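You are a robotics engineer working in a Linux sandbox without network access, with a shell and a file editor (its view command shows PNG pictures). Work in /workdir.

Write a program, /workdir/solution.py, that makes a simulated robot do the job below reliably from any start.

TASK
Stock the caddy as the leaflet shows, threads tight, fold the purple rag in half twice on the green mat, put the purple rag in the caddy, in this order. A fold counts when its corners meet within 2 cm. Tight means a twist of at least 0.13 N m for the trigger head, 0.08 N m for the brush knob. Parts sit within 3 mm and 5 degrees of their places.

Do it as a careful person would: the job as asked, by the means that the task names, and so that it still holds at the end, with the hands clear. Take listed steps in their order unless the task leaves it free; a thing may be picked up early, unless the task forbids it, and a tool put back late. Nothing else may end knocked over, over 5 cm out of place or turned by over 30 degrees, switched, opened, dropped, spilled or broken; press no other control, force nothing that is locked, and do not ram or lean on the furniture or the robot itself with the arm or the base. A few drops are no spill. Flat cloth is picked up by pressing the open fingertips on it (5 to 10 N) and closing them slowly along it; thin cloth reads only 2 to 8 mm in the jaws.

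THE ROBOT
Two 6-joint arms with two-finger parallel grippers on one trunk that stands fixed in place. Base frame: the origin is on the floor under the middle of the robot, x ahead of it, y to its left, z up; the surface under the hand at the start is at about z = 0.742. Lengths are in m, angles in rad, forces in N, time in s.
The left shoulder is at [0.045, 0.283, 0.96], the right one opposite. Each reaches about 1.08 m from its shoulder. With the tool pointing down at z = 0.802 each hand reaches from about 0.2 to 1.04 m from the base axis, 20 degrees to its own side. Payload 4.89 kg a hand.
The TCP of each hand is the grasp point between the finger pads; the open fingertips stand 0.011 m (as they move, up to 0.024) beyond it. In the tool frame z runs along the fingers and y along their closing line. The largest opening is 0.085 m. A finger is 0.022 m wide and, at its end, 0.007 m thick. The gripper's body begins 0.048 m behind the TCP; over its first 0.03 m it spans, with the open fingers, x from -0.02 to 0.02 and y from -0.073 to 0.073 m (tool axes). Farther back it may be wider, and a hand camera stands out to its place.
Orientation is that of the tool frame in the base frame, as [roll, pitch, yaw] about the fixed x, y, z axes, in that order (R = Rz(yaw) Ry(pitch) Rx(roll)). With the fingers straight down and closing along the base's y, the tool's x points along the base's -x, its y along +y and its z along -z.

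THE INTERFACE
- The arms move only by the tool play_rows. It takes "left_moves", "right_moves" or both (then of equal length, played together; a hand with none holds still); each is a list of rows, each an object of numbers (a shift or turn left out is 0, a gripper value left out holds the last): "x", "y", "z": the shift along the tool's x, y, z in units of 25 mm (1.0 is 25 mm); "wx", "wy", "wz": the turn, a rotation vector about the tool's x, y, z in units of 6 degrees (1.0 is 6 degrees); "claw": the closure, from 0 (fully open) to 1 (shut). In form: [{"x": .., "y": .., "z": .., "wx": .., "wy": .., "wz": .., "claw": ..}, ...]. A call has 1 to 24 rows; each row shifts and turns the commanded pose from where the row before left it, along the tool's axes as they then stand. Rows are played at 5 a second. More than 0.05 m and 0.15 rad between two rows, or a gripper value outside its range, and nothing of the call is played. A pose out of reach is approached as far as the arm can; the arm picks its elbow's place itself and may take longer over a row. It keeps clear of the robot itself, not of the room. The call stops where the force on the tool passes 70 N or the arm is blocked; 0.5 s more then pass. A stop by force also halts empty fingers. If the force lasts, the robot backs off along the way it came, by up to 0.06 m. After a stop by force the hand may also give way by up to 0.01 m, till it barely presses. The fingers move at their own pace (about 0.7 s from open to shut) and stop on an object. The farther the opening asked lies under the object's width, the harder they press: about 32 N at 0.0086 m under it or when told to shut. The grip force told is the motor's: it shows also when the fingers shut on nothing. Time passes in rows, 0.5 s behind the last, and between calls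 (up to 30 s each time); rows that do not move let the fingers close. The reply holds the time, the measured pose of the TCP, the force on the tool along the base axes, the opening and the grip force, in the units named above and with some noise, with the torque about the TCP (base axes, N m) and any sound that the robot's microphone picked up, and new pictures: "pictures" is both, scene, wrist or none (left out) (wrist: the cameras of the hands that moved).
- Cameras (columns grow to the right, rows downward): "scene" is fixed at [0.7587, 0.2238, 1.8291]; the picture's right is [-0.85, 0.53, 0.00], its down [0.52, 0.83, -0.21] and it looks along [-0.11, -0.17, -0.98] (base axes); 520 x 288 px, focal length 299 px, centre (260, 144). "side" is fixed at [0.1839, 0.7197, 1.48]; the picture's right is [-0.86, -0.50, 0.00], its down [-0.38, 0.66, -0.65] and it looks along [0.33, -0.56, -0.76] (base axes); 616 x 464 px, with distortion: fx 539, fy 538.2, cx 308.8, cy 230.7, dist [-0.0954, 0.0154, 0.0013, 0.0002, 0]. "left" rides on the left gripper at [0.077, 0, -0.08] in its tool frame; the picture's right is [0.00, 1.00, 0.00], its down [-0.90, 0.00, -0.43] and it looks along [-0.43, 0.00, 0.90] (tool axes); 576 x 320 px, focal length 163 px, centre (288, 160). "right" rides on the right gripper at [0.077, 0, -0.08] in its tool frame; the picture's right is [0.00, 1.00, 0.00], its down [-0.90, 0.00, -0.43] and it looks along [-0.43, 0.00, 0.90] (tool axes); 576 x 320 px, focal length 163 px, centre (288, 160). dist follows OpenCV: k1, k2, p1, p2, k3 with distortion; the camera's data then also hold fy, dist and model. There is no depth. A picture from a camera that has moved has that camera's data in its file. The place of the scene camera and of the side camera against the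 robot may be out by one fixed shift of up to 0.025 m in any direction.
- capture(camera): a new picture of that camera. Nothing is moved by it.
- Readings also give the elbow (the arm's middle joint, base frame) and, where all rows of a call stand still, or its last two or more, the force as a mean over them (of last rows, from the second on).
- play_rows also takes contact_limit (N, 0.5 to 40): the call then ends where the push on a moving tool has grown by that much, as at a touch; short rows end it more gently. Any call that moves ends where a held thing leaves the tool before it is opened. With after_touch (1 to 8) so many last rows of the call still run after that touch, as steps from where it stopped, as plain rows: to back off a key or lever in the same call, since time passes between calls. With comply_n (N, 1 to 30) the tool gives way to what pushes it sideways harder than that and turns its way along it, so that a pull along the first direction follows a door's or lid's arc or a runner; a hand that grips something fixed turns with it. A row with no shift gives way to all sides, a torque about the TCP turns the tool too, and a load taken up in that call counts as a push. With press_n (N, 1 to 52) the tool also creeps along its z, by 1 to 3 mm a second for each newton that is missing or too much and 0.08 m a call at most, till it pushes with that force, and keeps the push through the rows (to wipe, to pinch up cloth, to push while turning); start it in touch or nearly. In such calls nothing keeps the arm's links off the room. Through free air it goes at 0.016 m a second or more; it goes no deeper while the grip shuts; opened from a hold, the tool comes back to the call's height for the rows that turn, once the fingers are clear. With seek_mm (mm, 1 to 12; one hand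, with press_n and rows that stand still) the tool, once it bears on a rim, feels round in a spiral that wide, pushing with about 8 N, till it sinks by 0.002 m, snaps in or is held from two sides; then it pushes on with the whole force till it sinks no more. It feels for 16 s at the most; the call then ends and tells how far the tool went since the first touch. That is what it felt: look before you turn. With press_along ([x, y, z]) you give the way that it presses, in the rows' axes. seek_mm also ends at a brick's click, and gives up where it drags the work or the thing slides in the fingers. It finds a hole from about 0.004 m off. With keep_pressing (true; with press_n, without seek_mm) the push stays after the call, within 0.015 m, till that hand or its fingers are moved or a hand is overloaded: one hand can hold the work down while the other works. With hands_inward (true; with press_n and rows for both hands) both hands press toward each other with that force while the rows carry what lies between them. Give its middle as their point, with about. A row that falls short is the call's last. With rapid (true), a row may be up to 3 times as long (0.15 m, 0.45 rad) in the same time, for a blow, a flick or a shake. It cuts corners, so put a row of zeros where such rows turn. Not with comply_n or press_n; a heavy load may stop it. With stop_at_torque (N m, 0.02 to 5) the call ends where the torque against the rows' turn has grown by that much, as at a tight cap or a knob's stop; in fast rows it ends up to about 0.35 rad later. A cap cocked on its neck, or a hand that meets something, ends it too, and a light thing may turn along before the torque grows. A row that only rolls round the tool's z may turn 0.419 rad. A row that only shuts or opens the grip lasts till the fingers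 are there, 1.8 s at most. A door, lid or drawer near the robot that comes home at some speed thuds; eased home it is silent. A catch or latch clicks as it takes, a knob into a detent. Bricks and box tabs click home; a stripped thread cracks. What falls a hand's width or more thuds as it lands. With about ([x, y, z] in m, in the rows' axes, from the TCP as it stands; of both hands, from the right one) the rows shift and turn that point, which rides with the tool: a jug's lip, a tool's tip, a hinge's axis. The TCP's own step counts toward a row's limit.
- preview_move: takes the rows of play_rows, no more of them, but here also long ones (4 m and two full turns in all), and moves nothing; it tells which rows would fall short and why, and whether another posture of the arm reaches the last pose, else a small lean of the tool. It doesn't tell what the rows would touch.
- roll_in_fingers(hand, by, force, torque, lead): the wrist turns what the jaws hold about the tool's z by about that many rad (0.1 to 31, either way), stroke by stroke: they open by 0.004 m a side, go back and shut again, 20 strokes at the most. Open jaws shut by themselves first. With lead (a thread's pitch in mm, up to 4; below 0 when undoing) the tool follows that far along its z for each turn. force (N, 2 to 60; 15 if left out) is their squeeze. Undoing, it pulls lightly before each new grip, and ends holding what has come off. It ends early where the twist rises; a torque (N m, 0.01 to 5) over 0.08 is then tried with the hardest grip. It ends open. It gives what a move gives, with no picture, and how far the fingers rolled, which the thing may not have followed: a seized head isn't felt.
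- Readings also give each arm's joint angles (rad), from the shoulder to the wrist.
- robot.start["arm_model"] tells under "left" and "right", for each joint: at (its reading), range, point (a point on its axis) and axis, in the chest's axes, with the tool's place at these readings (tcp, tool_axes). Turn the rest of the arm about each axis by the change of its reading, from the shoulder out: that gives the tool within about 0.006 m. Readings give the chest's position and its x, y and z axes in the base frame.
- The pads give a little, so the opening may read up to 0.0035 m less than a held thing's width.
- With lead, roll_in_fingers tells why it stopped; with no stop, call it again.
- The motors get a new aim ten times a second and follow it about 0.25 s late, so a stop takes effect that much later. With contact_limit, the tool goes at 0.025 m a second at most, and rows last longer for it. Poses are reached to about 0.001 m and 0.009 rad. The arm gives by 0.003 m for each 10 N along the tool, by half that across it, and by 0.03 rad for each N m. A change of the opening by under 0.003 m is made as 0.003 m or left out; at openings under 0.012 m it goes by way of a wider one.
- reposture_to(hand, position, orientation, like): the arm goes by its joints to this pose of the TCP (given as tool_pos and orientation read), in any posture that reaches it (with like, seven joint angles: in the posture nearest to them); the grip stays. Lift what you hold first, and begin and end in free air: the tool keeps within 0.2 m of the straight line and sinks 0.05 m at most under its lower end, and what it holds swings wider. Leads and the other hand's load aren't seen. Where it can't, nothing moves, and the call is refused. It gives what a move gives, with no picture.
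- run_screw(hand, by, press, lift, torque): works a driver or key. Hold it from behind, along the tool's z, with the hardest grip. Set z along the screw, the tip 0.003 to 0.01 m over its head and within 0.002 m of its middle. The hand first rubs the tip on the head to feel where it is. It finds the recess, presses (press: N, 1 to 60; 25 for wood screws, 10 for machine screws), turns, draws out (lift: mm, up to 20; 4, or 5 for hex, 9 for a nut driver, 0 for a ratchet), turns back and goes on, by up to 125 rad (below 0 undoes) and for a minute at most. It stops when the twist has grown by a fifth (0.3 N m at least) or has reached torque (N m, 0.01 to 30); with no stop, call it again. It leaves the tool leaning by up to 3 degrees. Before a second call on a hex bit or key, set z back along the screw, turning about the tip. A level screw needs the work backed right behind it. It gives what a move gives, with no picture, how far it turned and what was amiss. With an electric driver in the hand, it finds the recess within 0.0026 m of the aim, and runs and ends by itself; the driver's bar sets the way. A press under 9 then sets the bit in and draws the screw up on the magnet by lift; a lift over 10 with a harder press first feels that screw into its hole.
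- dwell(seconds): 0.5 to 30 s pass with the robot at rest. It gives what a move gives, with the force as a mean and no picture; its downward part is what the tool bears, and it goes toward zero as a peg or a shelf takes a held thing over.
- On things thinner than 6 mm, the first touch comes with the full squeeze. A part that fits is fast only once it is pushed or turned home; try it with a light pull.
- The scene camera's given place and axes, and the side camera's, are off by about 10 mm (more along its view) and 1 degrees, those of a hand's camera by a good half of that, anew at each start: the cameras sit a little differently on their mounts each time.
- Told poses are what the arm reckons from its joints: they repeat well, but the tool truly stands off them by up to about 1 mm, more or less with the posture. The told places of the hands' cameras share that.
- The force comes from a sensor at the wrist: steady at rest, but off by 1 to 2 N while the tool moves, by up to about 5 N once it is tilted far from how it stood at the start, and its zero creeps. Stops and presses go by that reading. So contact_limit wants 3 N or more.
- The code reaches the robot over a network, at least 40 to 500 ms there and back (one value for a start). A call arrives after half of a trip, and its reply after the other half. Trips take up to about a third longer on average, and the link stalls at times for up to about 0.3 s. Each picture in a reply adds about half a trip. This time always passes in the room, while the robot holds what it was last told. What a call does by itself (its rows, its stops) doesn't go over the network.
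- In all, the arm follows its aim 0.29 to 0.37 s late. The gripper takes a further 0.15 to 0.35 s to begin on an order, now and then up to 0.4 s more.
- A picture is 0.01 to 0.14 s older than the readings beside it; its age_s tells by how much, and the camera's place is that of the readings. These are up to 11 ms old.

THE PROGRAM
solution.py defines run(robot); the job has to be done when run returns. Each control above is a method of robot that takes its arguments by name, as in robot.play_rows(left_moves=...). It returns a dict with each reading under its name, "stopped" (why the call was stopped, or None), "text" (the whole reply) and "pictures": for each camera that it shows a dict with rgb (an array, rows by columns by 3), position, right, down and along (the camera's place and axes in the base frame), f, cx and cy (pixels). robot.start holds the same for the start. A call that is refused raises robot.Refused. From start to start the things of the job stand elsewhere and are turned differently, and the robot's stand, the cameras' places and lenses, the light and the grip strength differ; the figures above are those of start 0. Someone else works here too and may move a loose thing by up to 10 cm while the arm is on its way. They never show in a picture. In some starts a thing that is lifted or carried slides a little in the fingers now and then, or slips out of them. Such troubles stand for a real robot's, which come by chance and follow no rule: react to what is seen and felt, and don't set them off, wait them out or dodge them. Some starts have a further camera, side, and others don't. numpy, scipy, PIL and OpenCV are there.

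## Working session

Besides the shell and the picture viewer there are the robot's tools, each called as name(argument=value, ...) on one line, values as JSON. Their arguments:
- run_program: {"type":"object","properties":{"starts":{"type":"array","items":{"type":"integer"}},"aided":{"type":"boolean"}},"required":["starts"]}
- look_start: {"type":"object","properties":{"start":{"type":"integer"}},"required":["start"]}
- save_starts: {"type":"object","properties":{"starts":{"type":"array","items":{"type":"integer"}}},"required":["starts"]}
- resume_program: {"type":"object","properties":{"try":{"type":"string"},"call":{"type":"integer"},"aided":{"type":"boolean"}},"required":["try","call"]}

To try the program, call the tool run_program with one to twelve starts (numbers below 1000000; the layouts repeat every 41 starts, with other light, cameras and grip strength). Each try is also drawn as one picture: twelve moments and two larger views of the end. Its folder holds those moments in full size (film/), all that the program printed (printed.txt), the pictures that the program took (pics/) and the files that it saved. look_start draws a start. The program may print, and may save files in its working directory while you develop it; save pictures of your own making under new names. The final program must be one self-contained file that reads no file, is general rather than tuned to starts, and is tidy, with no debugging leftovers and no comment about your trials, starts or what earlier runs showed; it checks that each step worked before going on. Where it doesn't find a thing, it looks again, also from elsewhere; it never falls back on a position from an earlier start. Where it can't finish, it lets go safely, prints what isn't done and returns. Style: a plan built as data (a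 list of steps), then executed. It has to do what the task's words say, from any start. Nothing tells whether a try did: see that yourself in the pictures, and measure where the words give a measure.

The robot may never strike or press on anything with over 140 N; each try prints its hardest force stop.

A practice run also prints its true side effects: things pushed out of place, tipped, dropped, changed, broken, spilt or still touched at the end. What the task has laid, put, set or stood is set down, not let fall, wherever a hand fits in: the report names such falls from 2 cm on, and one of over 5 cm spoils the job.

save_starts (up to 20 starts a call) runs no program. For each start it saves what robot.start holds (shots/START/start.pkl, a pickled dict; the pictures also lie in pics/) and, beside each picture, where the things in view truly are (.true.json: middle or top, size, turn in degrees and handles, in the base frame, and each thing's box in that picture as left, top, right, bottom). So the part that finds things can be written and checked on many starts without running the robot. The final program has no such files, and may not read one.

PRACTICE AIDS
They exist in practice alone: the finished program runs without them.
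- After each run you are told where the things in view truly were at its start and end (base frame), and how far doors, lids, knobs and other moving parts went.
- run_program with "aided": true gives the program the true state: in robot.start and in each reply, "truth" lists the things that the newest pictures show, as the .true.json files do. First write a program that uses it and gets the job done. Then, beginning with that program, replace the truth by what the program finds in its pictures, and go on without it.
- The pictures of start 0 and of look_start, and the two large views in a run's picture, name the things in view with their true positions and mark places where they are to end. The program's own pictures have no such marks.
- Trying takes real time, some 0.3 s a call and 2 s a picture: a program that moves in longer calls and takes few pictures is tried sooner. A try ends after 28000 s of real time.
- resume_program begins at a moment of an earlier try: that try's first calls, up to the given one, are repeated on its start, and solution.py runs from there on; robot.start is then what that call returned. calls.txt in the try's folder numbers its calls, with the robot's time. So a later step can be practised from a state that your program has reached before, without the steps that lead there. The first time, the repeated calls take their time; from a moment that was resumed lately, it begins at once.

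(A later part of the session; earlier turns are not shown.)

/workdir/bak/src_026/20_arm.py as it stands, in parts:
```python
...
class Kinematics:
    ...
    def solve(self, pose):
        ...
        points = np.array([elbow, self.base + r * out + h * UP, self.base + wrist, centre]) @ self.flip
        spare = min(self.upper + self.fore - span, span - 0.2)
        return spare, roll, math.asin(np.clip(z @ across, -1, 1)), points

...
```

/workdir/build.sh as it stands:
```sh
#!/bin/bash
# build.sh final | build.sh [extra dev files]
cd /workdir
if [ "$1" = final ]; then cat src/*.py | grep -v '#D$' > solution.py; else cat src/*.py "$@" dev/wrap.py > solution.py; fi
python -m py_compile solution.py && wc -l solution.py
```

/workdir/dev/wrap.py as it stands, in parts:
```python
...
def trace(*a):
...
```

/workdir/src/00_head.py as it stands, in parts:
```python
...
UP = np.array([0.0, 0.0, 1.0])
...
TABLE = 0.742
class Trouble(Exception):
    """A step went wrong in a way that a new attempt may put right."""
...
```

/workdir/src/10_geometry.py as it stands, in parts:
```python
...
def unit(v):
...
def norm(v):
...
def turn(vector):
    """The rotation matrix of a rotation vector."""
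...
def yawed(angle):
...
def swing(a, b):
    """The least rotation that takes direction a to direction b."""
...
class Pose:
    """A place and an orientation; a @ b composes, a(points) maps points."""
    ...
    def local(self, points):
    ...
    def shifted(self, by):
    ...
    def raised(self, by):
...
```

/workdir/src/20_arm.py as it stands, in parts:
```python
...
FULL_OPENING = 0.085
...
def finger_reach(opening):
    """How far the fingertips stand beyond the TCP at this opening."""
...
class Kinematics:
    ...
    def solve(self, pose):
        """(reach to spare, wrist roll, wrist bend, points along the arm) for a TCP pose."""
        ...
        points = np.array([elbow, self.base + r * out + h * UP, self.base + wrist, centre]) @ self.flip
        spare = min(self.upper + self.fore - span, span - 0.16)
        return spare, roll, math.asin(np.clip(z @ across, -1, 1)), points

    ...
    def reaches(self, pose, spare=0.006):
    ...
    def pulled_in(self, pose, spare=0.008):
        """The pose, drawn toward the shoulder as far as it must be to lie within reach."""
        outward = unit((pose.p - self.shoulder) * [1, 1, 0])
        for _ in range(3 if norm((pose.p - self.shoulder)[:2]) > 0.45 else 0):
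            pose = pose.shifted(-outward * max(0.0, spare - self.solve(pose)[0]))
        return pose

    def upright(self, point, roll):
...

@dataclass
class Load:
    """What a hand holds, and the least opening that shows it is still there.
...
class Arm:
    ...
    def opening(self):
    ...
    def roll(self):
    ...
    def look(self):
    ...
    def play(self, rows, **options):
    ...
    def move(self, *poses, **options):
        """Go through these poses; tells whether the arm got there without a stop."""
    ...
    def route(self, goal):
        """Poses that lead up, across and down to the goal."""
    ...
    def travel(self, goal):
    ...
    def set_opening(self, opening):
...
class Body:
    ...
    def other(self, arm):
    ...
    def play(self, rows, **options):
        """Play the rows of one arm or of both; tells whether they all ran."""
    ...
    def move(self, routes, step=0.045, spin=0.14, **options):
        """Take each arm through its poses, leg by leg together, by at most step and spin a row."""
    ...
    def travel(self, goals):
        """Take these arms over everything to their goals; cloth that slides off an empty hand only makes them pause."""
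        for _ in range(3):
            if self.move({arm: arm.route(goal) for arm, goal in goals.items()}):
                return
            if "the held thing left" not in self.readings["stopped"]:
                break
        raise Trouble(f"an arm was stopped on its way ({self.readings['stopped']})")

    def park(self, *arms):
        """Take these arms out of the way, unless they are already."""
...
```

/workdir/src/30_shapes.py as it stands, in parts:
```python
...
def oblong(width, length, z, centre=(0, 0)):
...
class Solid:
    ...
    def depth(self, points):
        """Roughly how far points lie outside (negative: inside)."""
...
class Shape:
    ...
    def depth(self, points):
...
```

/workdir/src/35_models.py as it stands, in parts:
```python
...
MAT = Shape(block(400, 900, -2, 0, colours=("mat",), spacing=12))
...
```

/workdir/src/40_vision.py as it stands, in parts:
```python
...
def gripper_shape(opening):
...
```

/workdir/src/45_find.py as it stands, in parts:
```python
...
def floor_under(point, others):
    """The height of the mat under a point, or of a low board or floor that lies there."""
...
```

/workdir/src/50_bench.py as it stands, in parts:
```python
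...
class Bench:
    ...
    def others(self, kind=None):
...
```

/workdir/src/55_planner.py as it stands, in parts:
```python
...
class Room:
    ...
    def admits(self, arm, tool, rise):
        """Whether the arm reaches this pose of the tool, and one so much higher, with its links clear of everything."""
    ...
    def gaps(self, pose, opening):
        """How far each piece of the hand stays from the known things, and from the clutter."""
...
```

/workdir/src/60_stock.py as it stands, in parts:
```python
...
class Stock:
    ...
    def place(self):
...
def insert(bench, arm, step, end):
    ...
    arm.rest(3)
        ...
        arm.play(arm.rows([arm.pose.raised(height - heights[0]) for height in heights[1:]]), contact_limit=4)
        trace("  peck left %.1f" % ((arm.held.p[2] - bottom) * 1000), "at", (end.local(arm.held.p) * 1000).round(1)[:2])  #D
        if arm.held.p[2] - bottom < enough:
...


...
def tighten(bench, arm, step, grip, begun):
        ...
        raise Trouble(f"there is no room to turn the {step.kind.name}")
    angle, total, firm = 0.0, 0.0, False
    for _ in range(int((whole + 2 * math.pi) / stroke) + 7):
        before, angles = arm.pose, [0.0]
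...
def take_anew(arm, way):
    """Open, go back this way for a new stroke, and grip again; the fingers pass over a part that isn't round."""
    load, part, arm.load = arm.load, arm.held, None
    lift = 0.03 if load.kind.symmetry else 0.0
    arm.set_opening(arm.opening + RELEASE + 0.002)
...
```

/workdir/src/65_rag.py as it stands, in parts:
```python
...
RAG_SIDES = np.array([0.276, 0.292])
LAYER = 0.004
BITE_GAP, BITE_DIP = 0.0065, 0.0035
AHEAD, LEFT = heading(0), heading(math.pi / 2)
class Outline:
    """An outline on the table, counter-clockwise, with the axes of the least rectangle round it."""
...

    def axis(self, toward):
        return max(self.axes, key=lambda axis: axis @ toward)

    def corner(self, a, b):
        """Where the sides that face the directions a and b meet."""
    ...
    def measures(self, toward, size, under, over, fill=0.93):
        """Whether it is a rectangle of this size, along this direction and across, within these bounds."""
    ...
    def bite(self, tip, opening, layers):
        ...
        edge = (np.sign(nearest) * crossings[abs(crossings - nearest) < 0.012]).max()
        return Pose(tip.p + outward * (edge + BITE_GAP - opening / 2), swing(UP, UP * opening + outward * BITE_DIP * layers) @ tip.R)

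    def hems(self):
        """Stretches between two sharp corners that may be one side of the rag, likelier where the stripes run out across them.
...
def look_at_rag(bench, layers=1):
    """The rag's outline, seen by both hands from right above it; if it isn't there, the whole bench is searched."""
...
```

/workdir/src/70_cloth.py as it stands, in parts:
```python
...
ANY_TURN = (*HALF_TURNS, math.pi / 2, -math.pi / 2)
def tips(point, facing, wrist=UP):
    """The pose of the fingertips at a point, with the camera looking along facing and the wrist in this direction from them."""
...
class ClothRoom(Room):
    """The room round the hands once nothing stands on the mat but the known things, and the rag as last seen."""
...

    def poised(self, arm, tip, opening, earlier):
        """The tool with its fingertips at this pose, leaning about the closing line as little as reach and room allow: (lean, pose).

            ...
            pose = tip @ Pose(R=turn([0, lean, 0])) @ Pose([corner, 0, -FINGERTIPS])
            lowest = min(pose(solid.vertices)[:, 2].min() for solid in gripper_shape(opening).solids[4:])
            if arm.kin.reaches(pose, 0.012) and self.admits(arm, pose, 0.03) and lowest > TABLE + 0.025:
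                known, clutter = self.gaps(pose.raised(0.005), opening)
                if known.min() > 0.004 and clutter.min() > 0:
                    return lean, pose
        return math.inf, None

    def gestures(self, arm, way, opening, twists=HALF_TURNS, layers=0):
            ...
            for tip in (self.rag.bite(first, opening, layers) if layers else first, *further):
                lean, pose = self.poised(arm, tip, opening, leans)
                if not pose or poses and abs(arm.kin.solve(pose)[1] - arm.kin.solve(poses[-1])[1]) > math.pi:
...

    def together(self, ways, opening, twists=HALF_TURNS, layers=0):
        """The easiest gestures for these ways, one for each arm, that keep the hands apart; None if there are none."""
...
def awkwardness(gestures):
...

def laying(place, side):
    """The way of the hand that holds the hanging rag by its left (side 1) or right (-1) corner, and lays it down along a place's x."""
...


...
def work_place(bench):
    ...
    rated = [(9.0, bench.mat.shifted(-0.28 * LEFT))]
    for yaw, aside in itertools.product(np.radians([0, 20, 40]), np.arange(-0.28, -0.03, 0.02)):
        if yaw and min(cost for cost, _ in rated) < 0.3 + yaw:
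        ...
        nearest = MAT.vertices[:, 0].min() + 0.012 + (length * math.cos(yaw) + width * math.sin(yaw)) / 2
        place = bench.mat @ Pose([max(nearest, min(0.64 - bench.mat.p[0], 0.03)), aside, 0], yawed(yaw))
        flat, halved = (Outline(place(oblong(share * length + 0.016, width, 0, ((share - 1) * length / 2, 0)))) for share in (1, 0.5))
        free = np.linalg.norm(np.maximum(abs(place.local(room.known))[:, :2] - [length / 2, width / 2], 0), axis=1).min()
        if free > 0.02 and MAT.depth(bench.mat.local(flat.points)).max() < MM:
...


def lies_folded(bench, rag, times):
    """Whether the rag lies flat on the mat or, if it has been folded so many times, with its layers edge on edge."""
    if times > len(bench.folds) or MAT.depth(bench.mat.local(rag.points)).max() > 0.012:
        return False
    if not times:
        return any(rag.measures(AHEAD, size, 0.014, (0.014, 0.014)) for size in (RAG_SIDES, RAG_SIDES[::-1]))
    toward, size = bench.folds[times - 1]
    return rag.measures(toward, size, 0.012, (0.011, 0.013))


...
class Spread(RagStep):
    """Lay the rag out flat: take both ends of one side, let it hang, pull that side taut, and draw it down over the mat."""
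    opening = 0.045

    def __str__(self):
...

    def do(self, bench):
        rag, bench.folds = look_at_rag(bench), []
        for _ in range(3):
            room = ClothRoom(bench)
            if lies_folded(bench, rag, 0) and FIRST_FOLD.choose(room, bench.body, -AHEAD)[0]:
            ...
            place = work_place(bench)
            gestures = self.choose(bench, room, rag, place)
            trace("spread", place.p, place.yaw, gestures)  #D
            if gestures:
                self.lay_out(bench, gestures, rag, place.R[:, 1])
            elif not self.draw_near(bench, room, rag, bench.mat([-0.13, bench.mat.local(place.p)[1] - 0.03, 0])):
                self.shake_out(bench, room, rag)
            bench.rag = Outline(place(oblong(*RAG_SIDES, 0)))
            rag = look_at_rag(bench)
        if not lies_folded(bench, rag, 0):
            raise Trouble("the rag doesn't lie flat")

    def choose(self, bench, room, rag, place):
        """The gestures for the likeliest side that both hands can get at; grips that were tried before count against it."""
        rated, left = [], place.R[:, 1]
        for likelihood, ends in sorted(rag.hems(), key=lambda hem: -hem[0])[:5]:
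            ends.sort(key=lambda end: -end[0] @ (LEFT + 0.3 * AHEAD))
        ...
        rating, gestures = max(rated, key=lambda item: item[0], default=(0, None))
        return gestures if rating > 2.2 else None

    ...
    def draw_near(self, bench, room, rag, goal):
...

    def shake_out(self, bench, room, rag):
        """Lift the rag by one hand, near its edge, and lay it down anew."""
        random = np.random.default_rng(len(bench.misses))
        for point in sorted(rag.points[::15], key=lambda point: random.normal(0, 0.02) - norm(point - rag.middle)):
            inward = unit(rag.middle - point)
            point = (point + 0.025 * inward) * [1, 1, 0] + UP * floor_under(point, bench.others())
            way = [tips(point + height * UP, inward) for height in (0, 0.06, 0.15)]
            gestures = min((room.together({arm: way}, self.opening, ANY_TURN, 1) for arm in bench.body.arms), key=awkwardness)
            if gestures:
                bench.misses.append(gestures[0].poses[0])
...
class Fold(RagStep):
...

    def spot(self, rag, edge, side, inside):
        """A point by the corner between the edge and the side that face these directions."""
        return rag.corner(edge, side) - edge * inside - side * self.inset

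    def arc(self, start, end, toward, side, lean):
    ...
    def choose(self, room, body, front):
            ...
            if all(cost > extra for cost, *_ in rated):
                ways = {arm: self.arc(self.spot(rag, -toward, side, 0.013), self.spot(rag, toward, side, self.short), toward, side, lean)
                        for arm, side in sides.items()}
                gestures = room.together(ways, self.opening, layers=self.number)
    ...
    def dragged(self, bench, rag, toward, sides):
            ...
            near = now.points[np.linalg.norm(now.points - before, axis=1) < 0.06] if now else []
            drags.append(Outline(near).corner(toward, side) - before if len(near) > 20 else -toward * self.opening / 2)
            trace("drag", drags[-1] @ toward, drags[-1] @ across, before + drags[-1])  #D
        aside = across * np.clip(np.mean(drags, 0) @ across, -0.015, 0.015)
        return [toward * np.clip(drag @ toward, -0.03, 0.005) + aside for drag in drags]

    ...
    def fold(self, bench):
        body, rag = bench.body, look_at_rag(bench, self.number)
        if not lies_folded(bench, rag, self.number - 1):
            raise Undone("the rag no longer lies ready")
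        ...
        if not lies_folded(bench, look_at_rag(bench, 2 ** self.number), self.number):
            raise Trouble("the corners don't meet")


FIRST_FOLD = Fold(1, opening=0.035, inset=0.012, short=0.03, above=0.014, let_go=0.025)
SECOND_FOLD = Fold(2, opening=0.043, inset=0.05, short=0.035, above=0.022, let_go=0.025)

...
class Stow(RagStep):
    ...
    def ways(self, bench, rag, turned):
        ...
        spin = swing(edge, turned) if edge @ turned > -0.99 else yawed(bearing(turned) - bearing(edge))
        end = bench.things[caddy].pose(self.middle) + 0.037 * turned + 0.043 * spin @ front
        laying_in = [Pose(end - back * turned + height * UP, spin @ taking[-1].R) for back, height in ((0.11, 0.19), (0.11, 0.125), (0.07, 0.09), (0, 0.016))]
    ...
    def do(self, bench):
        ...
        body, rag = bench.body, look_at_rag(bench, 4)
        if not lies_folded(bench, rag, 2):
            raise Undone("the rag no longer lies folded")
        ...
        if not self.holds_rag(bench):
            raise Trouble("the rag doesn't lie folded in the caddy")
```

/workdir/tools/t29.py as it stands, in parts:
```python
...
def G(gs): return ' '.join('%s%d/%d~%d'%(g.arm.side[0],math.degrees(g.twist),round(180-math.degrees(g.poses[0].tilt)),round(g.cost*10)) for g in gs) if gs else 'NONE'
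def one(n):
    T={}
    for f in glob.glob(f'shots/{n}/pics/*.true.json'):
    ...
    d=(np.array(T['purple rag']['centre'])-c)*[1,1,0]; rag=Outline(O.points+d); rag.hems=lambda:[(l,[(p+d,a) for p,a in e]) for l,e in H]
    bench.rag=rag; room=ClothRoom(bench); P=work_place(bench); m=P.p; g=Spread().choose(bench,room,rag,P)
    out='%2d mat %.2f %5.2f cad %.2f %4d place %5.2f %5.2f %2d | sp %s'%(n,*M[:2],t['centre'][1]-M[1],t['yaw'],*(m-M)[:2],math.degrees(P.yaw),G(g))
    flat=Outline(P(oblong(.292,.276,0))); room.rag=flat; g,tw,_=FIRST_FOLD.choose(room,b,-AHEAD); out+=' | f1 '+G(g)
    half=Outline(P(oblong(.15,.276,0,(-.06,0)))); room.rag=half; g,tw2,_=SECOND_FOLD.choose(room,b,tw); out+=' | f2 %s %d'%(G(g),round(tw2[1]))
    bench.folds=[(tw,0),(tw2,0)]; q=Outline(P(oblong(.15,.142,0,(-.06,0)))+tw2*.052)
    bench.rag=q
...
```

```bash
cd /workdir; cp -r src bak/src_029; python - <<'EOF'
import re
def sub(path, old, new):
    s=open(path).read(); assert s.count(old)==1,(path,old,s.count(old)); open(path,'w').write(s.replace(old,new))
A='src/20_arm.py'; C='src/70_cloth.py'; R='src/65_rag.py'
sub(A,"span - 0.16)","span - 0.2)")
sub(A,'''        """The pose, drawn toward the shoulder as far as it must be to lie within reach."""
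        outward = unit((pose.p - self.shoulder) * [1, 1, 0])
        for _ in range(3 if norm((pose.p - self.shoulder)[:2]) > 0.45 else 0):
            pose = pose.shifted(-outward * max(0.0, spare - self.solve(pose)[0]))
        return pose
''','''        """The pose, drawn toward the shoulder or away from it as far as it must be to lie within reach."""
        outward = unit((pose.p - self.shoulder) * [1, 1, 0])
        for _ in range(3):
            left, _, _, points = self.solve(pose)
            pose = pose.shifted(outward * max(0.0, spare - left) * np.sign(0.5 - norm(points[1] - self.shoulder)))
        return pose
''')
sub(A,'''            if self.move({arm: arm.route(goal) for arm, goal in goals.items()}):
                return
            if "the held thing left" not in self.readings["stopped"]:
                break
        raise Trouble(f"an arm was stopped on its way ({self.readings['stopped']})")
''','''            ran = self.move({arm: arm.route(goal) for arm, goal in goals.items()})
            if ran and all(norm(arm.pose.p - goal.p) < 0.03 for arm, goal in goals.items()):
                return
            trace("NOT THERE", self.readings["text"][:300])  #D
            if not ran and "the held thing left" not in self.readings["stopped"]:
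                break
        raise Trouble(f"an arm was stopped on its way ({self.readings['stopped'] or 'it fell short'})")
''')
sub(R,"BITE_GAP, BITE_DIP = 0.0065, 0.0035","BITE_GAP, PRESSED_LAYER, FINGER = 0.0065, 0.00275, 0.007")
sub(R,"swing(UP, UP * opening + outward * BITE_DIP * layers) @ tip.R)","tipped @ tip.R)")
sub(R,"        return Pose(tip.p + outward * (edge","        tipped = swing(UP, UP * (opening + FINGER) + outward * PRESSED_LAYER * layers)\n        return Pose(tip.p + outward * (edge")
sub(C,'''@dataclass
class Gesture:''','''def scooped(pose, wide, opening):
    """The pose of a tipped hand once its fingers have closed from wide to this opening.

    The upper finger stays where it presses on the cloth, and the lower one sweeps in along the mat, so that it gets every layer.
    """
    slope = pose.R[2, 1]
    lower = -np.sign(round(slope, 2))
    steeper = math.asin(abs(slope) * (wide + FINGER) / (max(opening, 0.02) + FINGER)) - math.asin(abs(slope))
    R = turn(steeper * unit(np.cross(UP, lower * pose.R[:, 1]))) @ pose.R
    before, now = ([0, -lower * (width + FINGER) / 2, finger_reach(width)] for width in (wide, max(opening, 0.009)))
    return Pose(pose(before) - R @ now, R)


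@dataclass
class Gesture:''')
sub(C,'''    def poised(self, arm, tip, opening, earlier):
''','''    def fits(self, arm, pose, opening):
        lowest = min(pose(solid.vertices)[:, 2].min() for solid in gripper_shape(opening).solids[4:])
        if not (arm.kin.reaches(pose, 0.012) and self.admits(arm, pose, 0.03) and lowest > TABLE + 0.025):
            return False
        known, clutter = self.gaps(pose.raised(0.005), opening)
        return known.min() > 0.004 and clutter.min() > 0

    def poised(self, arm, tip, opening, earlier, biting):
''')
sub(C,'''            lowest = min(pose(solid.vertices)[:, 2].min() for solid in gripper_shape(opening).solids[4:])
            if arm.kin.reaches(pose, 0.012) and self.admits(arm, pose, 0.03) and lowest > TABLE + 0.025:
                known, clutter = self.gaps(pose.raised(0.005), opening)
                if known.min() > 0.004 and clutter.min() > 0:
                    return lean, pose
''','''            if self.fits(arm, pose, opening) and (not biting or self.fits(arm, scooped(pose, opening, 0.012), 0.012)):
                return lean, pose
''')
sub(C,"lean, pose = self.poised(arm, tip, opening, leans)","lean, pose = self.poised(arm, tip, opening, leans, layers and not poses)")
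sub(C,'''    for _ in range(3):
        openings = np.linspace(arm.opening, 0, 2 + int(arm.opening / 0.0055))[1:]
        rows = [{"x": 0.0}] * 2 + [{"claw": float(1 - opening / FULL_OPENING)} for opening in (*openings, 0, 0)]
        if arm.play(rows, press_n=force, press_along=(-arm.pose.R[2]).tolist()):
            break
''','''    wide = arm.opening
    for _ in range(3):
        openings = [*np.linspace(arm.opening, 0, 2 + int(arm.opening / 0.0055)), 0, 0]
        start, *poses = (scooped(goal, wide, opening) for opening in openings)
        rows = [dict(row, claw=float(1 - opening / FULL_OPENING)) for row, opening in zip(arm.rows(poses, start), openings[1:])]
        if arm.play([{"x": 0.0}] * 2 + rows, press_n=force, press_along=(-arm.pose.R[2]).tolist()):
            break
''')
sub(C,'''def laying(place, side):''','''def pat(bench, edge, side):
    """Press down the rag's corner that faces these directions, where a hand can get at it."""
    body, way = bench.body, [tips(bench.rag.corner(edge, side) - 0.015 * (edge + side) + 0.01 * UP, -side)]
    room = ClothRoom(bench)
    for gesture in min((room.together({arm: way}, 0.0, ANY_TURN) for arm in body.arms), key=awkwardness) or ():
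        arm, goal = gesture.arm, gesture.poses[0]
        body.park(body.other(arm))
        arm.set_opening(0)
        arm.travel(goal.raised(0.035))
        arm.move(goal.raised(-0.004), step=0.004, contact_limit=5)
        arm.move(goal.raised(0.05), step=0.015)
        arm.look(); trace("patted")  #D


def laying(place, side):''')
sub(C,"min(0.64 - bench.mat.p[0], 0.03)","min(0.64 - bench.mat.p[0], 0.018)")
sub(C,'''        rag, bench.folds = look_at_rag(bench), []
        for _ in range(3):
''','''        rag = look_at_rag(bench)
        for _ in range(3):
            folds, bench.folds = [toward for toward, _ in bench.folds], []
''')
sub(C,'''            gestures = self.choose(bench, room, rag, place)
''','''            hems = sorted((hem for hem in rag.hems() if hem[0] > self.least and len(folds) < 2), key=lambda hem: -hem[0])
            gestures = self.choose(bench, room, hems[:5], place)
''')
sub(C,'''            elif not self.draw_near(bench, room, rag, bench.mat([-0.13, bench.mat.local(place.p)[1] - 0.03, 0])):
                self.shake_out(bench, room, rag)
''','''            elif not (hems and self.draw_near(bench, room, rag, bench.mat([-0.13, bench.mat.local(place.p)[1] - 0.03, 0]))):
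                self.shake_out(bench, room, rag, sum(folds, np.zeros(3)))
''')
sub(C,"    opening = 0.045\n","    opening, least = 0.047, 2.2\n")
sub(C,"def choose(self, bench, room, rag, place):","def choose(self, bench, room, hems, place):")
sub(C,"for likelihood, ends in sorted(rag.hems(), key=lambda hem: -hem[0])[:5]:","for likelihood, ends in hems:")
sub(C,"rating > 2.2","rating > self.least")
sub(C,'''    def shake_out(self, bench, room, rag):
        """Lift the rag by one hand, near its edge, and lay it down anew."""
        random = np.random.default_rng(len(bench.misses))
        for point in sorted(rag.points[::15], key=lambda point: random.normal(0, 0.02) - norm(point - rag.middle)):
            inward = unit(rag.middle - point)
            point = (point + 0.025 * inward) * [1, 1, 0] + UP * floor_under(point, bench.others())
            way = [tips(point + height * UP, inward) for height in (0, 0.06, 0.15)]
            gestures = min((room.together({arm: way}, self.opening, ANY_TURN, 1) for arm in bench.body.arms), key=awkwardness)
''','''    def shake_out(self, bench, room, rag, open_side):
        """Lift the rag by its top layer, near a corner and toward the open side of any folds, and lay it down anew."""
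        random, points = np.random.default_rng(len(bench.misses)), rag.points[::8] - rag.middle
        for point in sorted(points, key=lambda point: random.normal(0, 0.015) - norm(point) - point @ open_side):
            inward = -unit(point)
            point = rag.middle + point + 0.04 * inward
            way = [tips(point * [1, 1, 0] + UP * (floor_under(point, bench.others()) + height), inward) for height in (0, 0.06, 0.15)]
            gestures = min((room.together({arm: way}, self.opening, ANY_TURN) for arm in bench.body.arms), key=awkwardness)
''')
sub(C,"self.spot(rag, -toward, side, 0.013), self.spot(rag, toward, side, self.short), toward, side, lean)\n                        for arm, side in sides.items()}",
      "*(self.spot(rag, edge, side) for edge in (-toward, toward)), toward, side, lean) for arm, side in sides.items()}")
sub(C,'''    def spot(self, rag, edge, side, inside):
        """A point by the corner between the edge and the side that face these directions."""
        return rag.corner(edge, side) - edge * inside - side * self.inset
''','''    def spot(self, rag, edge, side):
        """A point by the corner between the edge and the side that face these directions."""
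        return rag.corner(edge, side) - edge * self.short - side * self.inset
''')
sub(C,"else -toward * self.opening / 2)","else np.zeros(3))")
sub(C,"np.clip(drag @ toward, -0.03, 0.005)","np.clip(drag @ toward, -0.02, 0.02)")
sub(C,'''            raise Trouble("the corners don't meet")
''','''            raise Trouble("the corners don't meet")
        if self.number > 1:
            pat(bench, toward, *sides.values())
''')
sub(C,"opening=0.035, inset=0.012, short=0.03,","opening=0.045, inset=0.012, short=0.038,")
sub(C,"opening=0.043, inset=0.05, short=0.035,","opening=0.047, inset=0.045, short=0.036,")
sub(C,"+ 0.037 * turned","+ 0.033 * turned")
sub(C,'''            raise Trouble("the rag doesn't lie folded in the caddy")
''','''            raise Trouble("the rag doesn't lie folded in the caddy")
        spin = yawed(arm.pose.yaw - taking.poses[-1].yaw)
        pat(bench, *(bench.rag.axis(spin @ toward) for toward, _ in bench.folds))
''')
EOF
grep -n "spin = yawed" -B12 src/70_cloth.py | tail -16
```

```text
445-        pinch(body, [taking], 0.063, force=12, least=0.004)
446-        perform(body, [taking], 1)
447-        arm.load.hang = 0.15
448-        arm.travel(arm.kin.pulled_in(arm.aloft(laying_in.poses[0])))
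449-        if bench.caddy_moved(arm.look()):
450-            moved = bench.things[caddy].pose @ known.inverse()
451-            laying_in.poses = [arm.kin.pulled_in(moved @ pose) for pose in laying_in.poses]
452-            arm.travel(arm.kin.pulled_in(arm.aloft(laying_in.poses[0])))
453-        perform(body, [laying_in])
454-        release(body, [arm], 0.05)
455-        if not self.holds_rag(bench):
456-            raise Trouble("the rag doesn't lie folded in the caddy")
457:        spin = yawed(arm.pose.yaw - taking.poses[-1].yaw)
```

```bash
cd /workdir; export OMP_NUM_THREADS=1 OPENBLAS_NUM_THREADS=1; python - <<'EOF'
def sub(path, old, new):
    s=open(path).read(); assert s.count(old)==1,(path,old,s.count(old)); open(path,'w').write(s.replace(old,new))
C='src/70_cloth.py'
sub(C,"spin = yawed(arm.pose.yaw - taking","spin = yawed(laying_in.poses[-1].yaw - taking")
sub(C,"def lies_folded(bench, rag, times):","def lies_folded(bench, rag, times, slack=0.0):")
sub(C,".max() > 0.012:\n        return False\n    if not times",".max() > 0.012 + slack:\n        return False\n    if not times")
sub(C,"rag.measures(AHEAD, size, 0.014, (0.014, 0.014))","rag.measures(AHEAD, size, 0.014 + slack, np.array([0.014, 0.014]) + slack)")
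sub(C,"rag.measures(toward, size, 0.012, (0.011, 0.013))","rag.measures(toward, size, 0.012 + slack, np.array([0.011, 0.013]) + slack)")
sub(C,"lies_folded(bench, rag, self.number - 1)","lies_folded(bench, rag, self.number - 1, slack=0.004)")
sub(C,"lies_folded(bench, rag, 2)","lies_folded(bench, rag, 2, slack=0.005)")
sub('tools/t29.py',"Spread().choose(bench,room,rag,P)","Spread().choose(bench,room,sorted(rag.hems(),key=lambda h:-h[0])[:5],P)")
EOF
./build.sh; head -5 tools/rv.py; time python tools/t29.py
```

```text
2455 solution.py
exec(open('tools/load.py').read())
def trace(*a): pass
KINDS={k.name:k for k in (caddy,rack,*PARTS)}
NAMES={'bottle':'square bottle','brush':'seat brush'}
def rlog(run,which=None):
 0 mat 0.60  0.04 cad 0.19  -97 place  0.02 -0.24  0 | sp l0/3~0 r0/3~0 | f1 l0/0~0 r0/0~1 | f2 r0/0~0 1 | st r0/0~0 r0/12~0 7s
 1 mat 0.65 -0.01 cad 0.22  111 place -0.01 -0.26  0 | sp l0/3~0 r0/3~0 | f1 l0/0~0 r0/0~0 | f2 r0/0~0 1 | st l0/0~0 l0/12~0 7s
 2 mat 0.60 -0.01 cad 0.23  -94 place  0.02 -0.18  0 | sp l0/3~0 r0/3~0 | f1 l0/0~0 r0/0~1 | f2 r0/0~0 1 | st r0/0~0 r0/12~0 9s
 3 mat 0.60 -0.01 cad 0.22   -4 place  0.02 -0.22  0 | sp l0/3~0 r0/3~0 | f1 l0/0~0 r0/0~0 | f2 r0/0~0 1 | st l0/0~0 l0/12~0 10s
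 4 mat 0.65 -0.06 cad 0.21   -8 place -0.01 -0.22  0 | sp l-90/3~6 r0/3~0 | f1 l0/0~0 r0/0~1 | f2 r0/0~0 1 | st l0/0~0 l0/12~0 7s
 5 mat 0.75 -0.11 cad 0.15  -90 place -0.00 -0.20 20 | sp NONE | f1 NONE | f2 r0/0~0 1 | st l0/0~0 l0/12~0 8s
 6 mat 0.70 -0.01 cad 0.24  -90 place -0.04 -0.16  0 | sp l0/3~0 r0/3~0 | f1 l0/0~0 r0/0~0 | f2 r0/0~0 1 | st l0/0~0 l0/12~0 8s
 7 mat 0.60 -0.01 cad 0.24  -90 place  0.02 -0.14  0 | sp l0/3~0 r0/3~0 | f1 l0/0~0 r0/0~0 | f2 r0/0~0 1 | st r0/0~0 r0/12~0 6s
 8 mat 0.60 -0.06 cad 0.24  -90 place  0.02 -0.16  0 | sp l0/3~0 r0/3~0 | f1 l0/0~0 r0/0~0 | f2 r0/0~0 1 | st l0/0~0 l0/12~0 10s
 9 mat 0.75 -0.01 cad 0.24  -90 place -0.04 -0.16  0 | sp l-90/6~8 r0/3~0 | f1 l0/0~0 r0/0~0 | f2 r0/0~0 1 | st l0/0~0 l0/12~0 10s
10 mat 0.60  0.09 cad 0.25  -90 place  0.02 -0.16  0 | sp l0/3~0 r0/3~0 | f1 l0/0~0 r0/0~0 | f2 r0/0~0 1 | st l0/0~0 l0/12~0 8s
11 mat 0.70 -0.06 cad 0.25   89 place -0.04 -0.16  0 | sp l-90/10~11 r0/3~0 | f1 l0/0~0 r0/0~0 | f2 r0/0~1 1 | st l180/0~2 l180/12~2 11s
12 mat 0.55 -0.01 cad 0.24  -75 place  0.02 -0.16  0 | sp l0/3~0 r0/3~0 | f1 l0/0~0 r0/0~0 | f2 r0/0~0 1 | st r0/0~0 r0/12~0 11s
13 mat 0.55  0.04 cad 0.21 -174 place  0.02 -0.20  0 | sp l0/3~0 r0/3~0 | f1 l0/0~0 r0/0~0 | f2 r0/0~0 1 | st l0/0~0 l0/12~0 11s
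14 mat 0.55 -0.01 cad 0.22 -102 place  0.02 -0.16  0 | sp l0/3~0 r0/3~0 | f1 l0/0~0 r0/0~0 | f2 r0/0~0 1 | st r0/0~0 r0/12~0 8s
15 mat 0.65 -0.01 cad 0.20  -68 place -0.01 -0.26  0 | sp l0/3~0 r0/3~0 | f1 l0/0~0 r0/0~0 | f2 r0/0~0 1 | st l0/0~0 l0/12~0 4s
16 mat 0.75 -0.06 cad 0.24  -90 place -0.04 -0.12  0 | sp NONE | f1 l0/0~0 r0/0~0 | f2 r0/0~0 1 | st r0/0~0 r0/12~0 8s
17 mat 0.65 -0.01 cad 0.15  -88 place -0.01 -0.26  0 | sp l0/3~0 r0/3~0 | f1 l0/0~0 r0/0~0 | f2 r0/0~0 1 | st r0/0~0 r0/12~0 5s
18 mat 0.55  0.04 cad 0.22  114 place  0.02 -0.20  0 | sp l0/3~0 r0/3~0 | f1 l0/0~0 r0/0~3 | f2 r0/0~0 1 | st l0/0~0 l0/12~0 10s
19 mat 0.75 -0.01 cad 0.22  176 place -0.04 -0.18  0 | sp NONE | f1 l0/0~0 r0/0~0 | f2 r0/0~0 1 | st l0/0~0 l0/12~0 6s
20 mat 0.65  0.04 cad 0.18  -87 place -0.01 -0.22  0 | sp l0/3~0 r0/3~0 | f1 l0/0~0 r0/0~0 | f2 r0/0~0 1 | st r0/0~0 r0/12~0 6s
21 mat 0.70 -0.06 cad 0.24  -97 place -0.04 -0.16  0 | sp l-90/10~11 r0/3~0 | f1 l0/0~0 r0/0~0 | f2 r0/0~0 1 | st l0/0~0 l0/12~0 6s
22 mat 0.65  0.09 cad 0.21 -114 place -0.01 -0.24  0 | sp l0/3~0 r0/3~0 | f1 l0/0~0 r0/0~0 | f2 r0/0~0 1 | st l0/0~0 l0/12~0 6s
23 mat 0.70 -0.06 cad 0.22 -105 place -0.04 -0.20  0 | sp l-90/10~11 r0/3~0 | f1 l0/0~0 r0/0~0 | f2 r0/0~0 1 | st r0/0~0 r0/12~0 7s
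24 mat 0.65 -0.01 cad 0.24  -90 place -0.01 -0.16  0 | sp l0/3~0 r0/3~0 | f1 l0/0~0 r0/0~0 | f2 r0/0~0 1 | st r0/0~0 r0/12~0 8s
25 mat 0.70 -0.01 cad 0.22 -167 place -0.04 -0.24  0 | sp NONE | f1 l0/0~0 r0/0~0 | f2 r0/0~0 1 | st l0/0~0 l0/12~0 4s
26 mat 0.65 -0.11 cad 0.24  -90 place -0.01 -0.16  0 | sp l-90/10~11 r0/3~0 | f1 l0/0~0 r0/0~0 | f2 r0/0~0 1 | st l0/0~0 l0/12~0 9s
27 mat 0.65 -0.01 cad 0.20  175 place -0.01 -0.26  0 | sp l0/3~0 r0/3~0 | f1 l0/0~0 r0/0~0 | f2 r0/0~0 1 | st l0/0~0 l0/12~0 10s
28 mat 0.70  0.09 cad 0.25  -90 place -0.04 -0.16  0 | sp l0/3~0 r0/3~0 | f1 l0/0~0 r0/0~0 | f2 r0/0~0 1 | st l0/0~0 l0/12~0 7s
29 mat 0.65 -0.01 cad 0.24  -90 place -0.01 -0.16  0 | sp l0/3~0 r0/3~0 | f1 l0/0~0 r0/0~0 | f2 r0/0~0 1 | st r0/0~0 r0/12~0 11s
30 mat 0.60  0.09 cad 0.22 -174 place  0.02 -0.22  0 | sp l0/3~0 r0/3~0 | f1 l0/0~0 r0/0~0 | f2 r0/0~0 1 | st l0/0~0 l0/12~0 6s
31 mat 0.65 -0.06 cad 0.24  -90 place -0.01 -0.16  0 | sp l0/3~0 r0/3~0 | f1 l0/0~0 r0/0~0 | f2 r0/0~0 1 | st r0/0~0 r0/12~0 12s
32 mat 0.70  0.04 cad 0.23  -69 place -0.04 -0.22  0 | sp l0/3~0 r0/3~0 | f1 l0/0~0 r0/0~0 | f2 r0/0~0 1 | st l0/0~0 l0/12~0 5s
33 mat 0.70 -0.11 cad 0.21 -108 place -0.04 -0.14  0 | sp NONE | f1 l0/0~0 r0/0~0 | f2 r0/0~0 1 | st r0/0~0 r0/12~0 6s
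34 mat 0.60 -0.01 cad 0.21   11 place  0.02 -0.28  0 | sp l0/3~0 r0/3~0 | f1 l0/0~0 r0/0~0 | f2 r0/0~0 1 | st l0/0~0 l0/12~0 5s
35 mat 0.60  0.04 cad 0.22   79 place  0.02 -0.20  0 | sp l0/3~0 r0/3~0 | f1 l0/0~0 r0/0~0 | f2 r0/0~0 1 | st l180/0~2 l180/12~2 6s
36 mat 0.65 -0.01 cad 0.21  107 place -0.01 -0.26  0 | sp l0/3~0 r0/3~0 | f1 l0/0~0 r0/0~0 | f2 r0/0~0 1 | st l0/0~0 l0/12~0 5s
37 mat 0.60 -0.06 cad 0.20    1 place  0.02 -0.24  0 | sp l0/3~0 r0/3~0 | f1 l0/0~0 r0/0~0 | f2 r0/0~0 1 | st l0/0~0 l0/12~0 8s
38 mat 0.60 -0.06 cad 0.20  -65 place  0.02 -0.24  0 | sp l0/10~5 r0/3~0 | f1 l0/0~0 r0/0~0 | f2 r0/0~0 1 | st r0/0~0 r0/12~0 5s
39 mat 0.60 -0.01 cad 0.24  -90 place  0.02 -0.14  0 | sp l0/3~0 r0/3~0 | f1 l0/0~0 r0/0~0 | f2 r0/0~0 1 | st r0/0~0 r0/12~0 11s
40 mat 0.60  0.09 cad 0.25  -90 place  0.02 -0.16  0 | sp l0/3~0 r0/3~0 | f1 l0/0~0 r0/0~0 | f2 r0/0~0 1 | st l0/0~0 l0/12~0 5s
real	2m41.615s
user	5m11.585s
sys	0m0.384s
```

```bash
cd /workdir; export OMP_NUM_THREADS=1 OPENBLAS_NUM_THREADS=1; python - <<'EOF'
def sub(path, old, new):
    s=open(path).read(); assert s.count(old)==1,(path,old,s.count(old)); open(path,'w').write(s.replace(old,new))
C='src/70_cloth.py'; R='src/65_rag.py'
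sub(R,'''    def axis(self, toward):''','''    @classmethod
    def planned(cls, place, length, width):
        corners = place(oblong(length, width, 0))
        return cls(np.vstack([np.linspace(a, b, 60, endpoint=False) for a, b in zip(corners, np.roll(corners, -1, 0))]))

    def axis(self, toward):''')
sub(C,"        flat, halved = (Outline(place(oblong(share * length + 0.016, width, 0, ((share - 1) * length / 2, 0)))) for share in (1, 0.5))\n",
      "        flat, halved = (Outline.planned(place @ Pose(AHEAD * (part - length) / 2), part + 0.016, width) for part in (length, length / 2))\n")
sub(C,"bench.rag = Outline(place(oblong(*RAG_SIDES, 0)))","bench.rag = Outline.planned(place, *RAG_SIDES[::-1])")
T='tools/t29.py'
sub(T,"Outline(P(oblong(.292,.276,0)))","Outline.planned(P,.296,.276)")
sub(T,"Outline(P(oblong(.15,.276,0,(-.06,0))))","Outline.planned(P@Pose([-.07,0,0]),.15,.276)")
sub(T,"Outline(P(oblong(.15,.142,0,(-.06,0)))+tw2*.052)","Outline.planned((P@Pose([-.07,0,0])).shifted(tw2*.067),.15,.142)")
sub(T,"def one(n):\n","def setup(n):\n")
sub(T,"    bench.rag=rag; room=ClothRoom(bench); P=","    bench.rag=rag; return bench,rag,M,t\ndef one(n):\n    t0=time.time(); bench,rag,M,t=setup(n); room=ClothRoom(bench); P=")
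EOF
./build.sh; cat > tools/t43.py <<'EOF'
exec(open('tools/t29.py').read().split("from multiprocessing")[0])
bench,rag,M,t=setup(int(sys.argv[1])); room=ClothRoom(bench); width,length=RAG_SIDES
def row(yaw):
    out='%3d'%yaw; yaw=math.radians(yaw)
    for aside in np.arange(-0.28,-0.1,0.02):
        nearest=MAT.vertices[:,0].min()+0.012+(length*abs(math.cos(yaw))+width*abs(math.sin(yaw)))/2
        P=bench.mat@Pose([nearest,aside,0],yawed(yaw))
        free=np.linalg.norm(np.maximum(abs(P.local(room.known))[:,:2]-[length/2,width/2],0),axis=1).min()
        if free<0.02: out+=' |    --    '; continue
        c=[awkwardness(room.together({arm:laying(P,s)[::2]},0.035)) for arm,s in ((b.left,1),(b.right,-1))]
        room.rag=Outline.planned(P,length+0.008,width); c.append(awkwardness(FIRST_FOLD.choose(room,b,-P.R[:,0])[0]))
        out+=' | '+' '.join('%3s'%('%.1f'%x if x<9 else 'X') for x in c)
    return out
from multiprocessing import Pool
print('   ',np.arange(-0.28,-0.1,0.02))
for l in Pool(2).imap(row,[-10,0,10,20,30,40,50,60,75,90]): print(l)
EOF
time python tools/t43.py 5
```

```text
2460 solution.py
    [-0.28 -0.26 -0.24 -0.22 -0.2  -0.18 -0.16 -0.14 -0.12]
-10 |   X 0.0   X |   X 0.0   X |   X 0.0   X |   X 0.0   X |   X 0.0   X |   X 0.0   X |   X 0.0   X |   X 0.0   X |    --    
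  0 |   X 0.0   X |   X 0.0   X |   X 0.0   X |   X 0.0   X |   X 0.0   X |   X 0.0   X |   X 0.0   X |   X 0.0   X |   X 0.0   X
 10 |   X 0.0   X |   X 0.0   X |   X 0.0   X |   X 0.0   X |   X 0.0   X |   X 0.0   X |   X 0.0   X |   X 0.0   X |    --    
 20 |   X 0.0   X |   X 0.0   X |   X 0.0   X | 0.8 0.0   X | 0.5 0.0   X |   X 0.0 0.4 |   X 0.0   X |    --     |    --    
 30 | 1.3 0.0 1.6 | 1.0 0.0 0.8 | 0.8 0.0 0.5 | 0.8 0.0 0.5 | 0.5 0.0 0.3 |   X 0.0 0.3 |   X 0.0   X |    --     |    --    
 40 | 1.6 0.0 0.9 | 1.3 0.0 0.6 | 1.3 0.0 0.3 | 1.0 0.0 0.3 | 0.8 0.0 0.0 | 0.8 0.0 0.0 |    --     |    --     |    --    
 50 |   X 0.0 0.8 |   X 0.0 0.8 | 1.6 0.0 0.3 | 1.3 0.0 0.3 | 1.3 0.0 0.2 | 1.0 0.0   X |    --     |    --     |    --    
 60 |   X 0.2   X |   X 0.2 0.7 |   X 0.2 0.7 |   X 0.2 0.7 | 1.6 0.2 0.6 | 1.3 0.0 0.5 |    --     |    --     |    --    
 75 |   X 0.2   X |   X 0.2   X |   X 0.2   X |   X 0.2   X |   X 0.2   X |   X 0.2 0.7 |   X 0.2 0.5 |    --     |    --    
 90 |   X 0.2   X |   X 0.2   X |   X 0.2   X |   X 0.2   X |   X 0.2   X |   X 0.2   X |   X 0.2   X |   X 0.2   X |   X 0.2 1.5
real	0m16.569s
user	0m29.300s
sys	0m0.232s
```

```bash
cd /workdir; export OMP_NUM_THREADS=1 OPENBLAS_NUM_THREADS=1; sed -i 's/np.radians(\[0, 20, 40\])/np.radians([0, 15, 30, 40])/' src/70_cloth.py; ./build.sh; for d in runs/026_*; do echo -n "${d:14} "; awk '/===== screw on the trigger/{f=1} /===== put in the brush/{f=0} f' $d/dev.txt | grep -E "in hand|peck|press left|stroke|arc " | sed 's/^ *[0-9]* #[0-9]* v[0-9]* *//; s/  */ /g; s/stroke True/s/; s/stroke False/S/; s/total //; s/\(z [0-9.]*\) .*/\1/; s/peck left/pk/; s/ at \[.*//; s/press left \([-0-9.]*\).*/pr \1/; s/in hand err/ih/; s/arc \(...\)[0-9]* \(...\).*/arc \1 \2/' | tr '\n' '|' | cut -c1-260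; echo; done; python tools/t29.py 5 9 12 13 16 18 19 25 33 11 21 38 35
```

```text
2460 solution.py
166 ih [ 0.6 -0.5 0.4] tilt 0/0|pk -1.7|arc 4.6 1.1|s 264 z 122.1|s 444 z 121.6|s 624 z 118.8|S 739 z 119.2|

169 ih [ 0.1 -0.2 3.3] tilt 0/4|pk -3.9|arc 1.8 3.9|s 103 z 121.4|s 283 z 120.7|s 463 z 118.5|s 643 z 119.0|S 818 z 118.3|

173 ih [1.1 0.5 0.7] tilt 0/1|pk -1.4|arc 1.5 4.2|s 86 z 124.3|s 266 z 123.2|s 446 z 121.2|s 626 z 119.9|S 739 z 119.4|

177 ih [-0.6 0.7 0.7] tilt 0/0|pk 14.5|pr 12.4|pk 6.1|pr 5.9|pk 6.6|pr 6.3|pk 6.6|pr 6.1|pk 6.6|pr 6.3|pk -1.5|arc 3.5 2.2|s 200 z 123.1|s 381 z 122.2|s 560 z 119.7|S 737 z 118.8|

180 ih [-0.1 0.3 -0.2] tilt 0/1|pk -1.8|arc 4.7 1.0|s 269 z 122.4|s 449 z 120.6|s 630 z 119.4|S 735 z 119.7|

182 ih [ 0.1 -0.9 0.3] tilt 0/0|pk 14.0|pr 12.4|pk 14.2|pr 12.6|pk 14.2|pr 6.2|pk -1.6|arc 2.3 3.4|s 132 z 123.7|s 312 z 121.8|s 492 z 120.7|s 671 z 119.3|S 735 z 119.2|

183 
184 ih [ 0.9 -0.7 0.4] tilt 0/0|pk -1.3|arc 4.7 1.0|s 269 z 123.2|s 449 z 121.0|s 629 z 119.8|S 736 z 118.8|

186 ih [-1.3 -0.2 -0.4] tilt 0/1|pk -1.5|arc 4.2 1.5|s 241 z 122.8|s 421 z 120.5|s 600 z 120.0|S 736 z 118.6|

189 ih [-1. 0.2 0.4] tilt 0/1|pk -1.5|arc 3.5 2.2|s 200 z 123.1|s 381 z 121.7|s 560 z 120.4|S 736 z 118.6|

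194 ih [-0.8 -0.4 -1.4] tilt 0/3|pk 7.2|pr 7.1|pk -0.9|arc 3.3 2.4|s 189 z 123.3|s 369 z 122.5|s 549 z 121.0|s 729 z 119.1|S 733 z 120.1|

197 ih [1.8 0. 1.5] tilt 0/3|pk -3.3|arc 1.4 4.3|s 80 z 123.1|s 260 z 120.5|s 440 z 119.5|s 620 z 118.9|s 800 z 118.6|S 814 z 119.8|

 5 mat 0.75 -0.11 cad 0.15  -90 place  0.00 -0.28  0 | sp NONE | f1 NONE | f2 r0/6~0 1 | st r0/9~0 r0/12~0 7s
 9 mat 0.75 -0.01 cad 0.24  -90 place -0.04 -0.16  0 | sp l-90/6~8 r0/3~0 | f1 l0/3~0 r0/3~0 | f2 r0/6~0 1 | st l0/9~0 l0/12~0 9s
12 mat 0.55 -0.01 cad 0.24  -75 place  0.02 -0.16  0 | sp l0/3~0 r0/3~0 | f1 l0/3~0 r0/3~0 | f2 r0/6~0 1 | st r0/9~0 r0/12~0 8s
13 mat 0.55  0.04 cad 0.21 -174 place  0.02 -0.20  0 | sp l0/3~0 r0/3~0 | f1 l0/3~0 r0/3~0 | f2 r0/6~0 1 | st r0/9~0 r0/12~1 10s
16 mat 0.75 -0.06 cad 0.24  -90 place -0.04 -0.12  0 | sp NONE | f1 l0/3~0 r0/3~0 | f2 r0/6~0 1 | st r0/9~0 r0/12~0 6s
18 mat 0.55  0.04 cad 0.22  114 place  0.02 -0.20  0 | sp l0/3~0 r0/3~0 | f1 l0/3~0 r0/3~3 | f2 r0/6~0 1 | st r180/9~2 r180/12~2 14s
19 mat 0.75 -0.01 cad 0.22  176 place -0.04 -0.16  0 | sp NONE | f1 l0/6~3 r0/3~0 | f2 r0/6~0 1 | st l0/9~0 l0/12~0 5s
25 mat 0.70 -0.01 cad 0.22 -167 place -0.04 -0.24  0 | sp NONE | f1 l0/3~0 r0/3~0 | f2 r0/6~0 1 | st l0/9~0 l0/12~0 5s
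33 mat 0.70 -0.11 cad 0.21 -108 place -0.04 -0.14  0 | sp NONE | f1 l0/3~0 r0/3~0 | f2 r0/6~0 1 | st r0/9~0 r0/12~0 8s
11 mat 0.70 -0.06 cad 0.25   89 place -0.04 -0.16  0 | sp l-90/10~11 r0/3~0 | f1 l0/3~0 r0/3~0 | f2 r0/6~1 1 | st r0/9~0 r0/13~4 12s
21 mat 0.70 -0.06 cad 0.24  -97 place -0.04 -0.16  0 | sp l-90/10~11 r0/3~0 | f1 l0/3~0 r0/3~0 | f2 r0/6~0 1 | st l0/9~0 l0/12~0 9s
38 mat 0.60 -0.06 cad 0.20  -65 place  0.02 -0.22  0 | sp l0/10~5 r0/3~0 | f1 l0/3~0 r0/3~0 | f2 r0/6~0 1 | st r0/9~0 r0/12~0 8s
35 mat 0.60  0.04 cad 0.22   79 place  0.02 -0.20  0 | sp l0/3~0 r0/3~0 | f1 l0/3~0 r0/3~0 | f2 r0/6~0 1 | st r0/9~0 r0/12~3 8s
```

```bash
cd /workdir; export OMP_NUM_THREADS=1 OPENBLAS_NUM_THREADS=1; python - <<'EOF'
def sub(path, old, new):
    s=open(path).read(); assert s.count(old)==1,(path,old,s.count(old)); open(path,'w').write(s.replace(old,new))
S='src/60_stock.py'
sub(S,'''    angle, total, firm = 0.0, 0.0, False
''','''    if step.kind.symmetry and not begun:
        # Let go for a moment, so that it settles square on its thread.
        take_anew(arm, [tool.raised(0.001)])
    angle, total, firm = 0.0, 0.0, False
''')
sub(S,"lift = 0.03 if load.kind.symmetry else 0.0","lift = 0.03 if load.kind.symmetry and len(way) > 1 else 0.0")
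EOF
./build.sh; cat > tools/t44.py <<'EOF'
exec(open('tools/t29.py').read().split("from multiprocessing")[0])
bench,rag,M,t=setup(5); room=ClothRoom(bench); width,length=RAG_SIDES; body=b
for yaw,aside in itertools.product(np.radians([30,40]),(-0.24,-0.22,-0.2)):
    nearest=MAT.vertices[:,0].min()+0.012+(length*math.cos(yaw)+width*math.sin(yaw))/2
    place=bench.mat@Pose([nearest,aside,0],yawed(yaw))
    flat, halved = (Outline.planned(place @ Pose(AHEAD * (part - length) / 2), part + 0.016, width) for part in (length, length / 2))
    r=[MAT.depth(bench.mat.local(flat.points)).max(),awkwardness(room.together({body.left: laying(place, 1)[::2], body.right: laying(place, -1)[::2]}, 0.035))]
    for fold, room.rag in ((FIRST_FOLD, flat), (SECOND_FOLD, halved)): r.append(awkwardness(fold.choose(room, body, -place.R[:, 0])[0]))
    print(np.round([yaw,aside,*r],3))
EOF
python tools/t44.py
```

```text
2463 solution.py
[ 0.524 -0.24   0.01   0.785  0.785  0.   ]
[ 0.524 -0.22   0.01   0.785  0.524  0.   ]
[ 0.524 -0.2    0.01   0.524  0.262  0.   ]
[ 0.698 -0.24   0.019  1.309  0.349  0.   ]
[ 0.698 -0.22   0.019  1.047  0.262  0.   ]
[ 0.698 -0.2    0.019  0.785  0.     0.   ]
```

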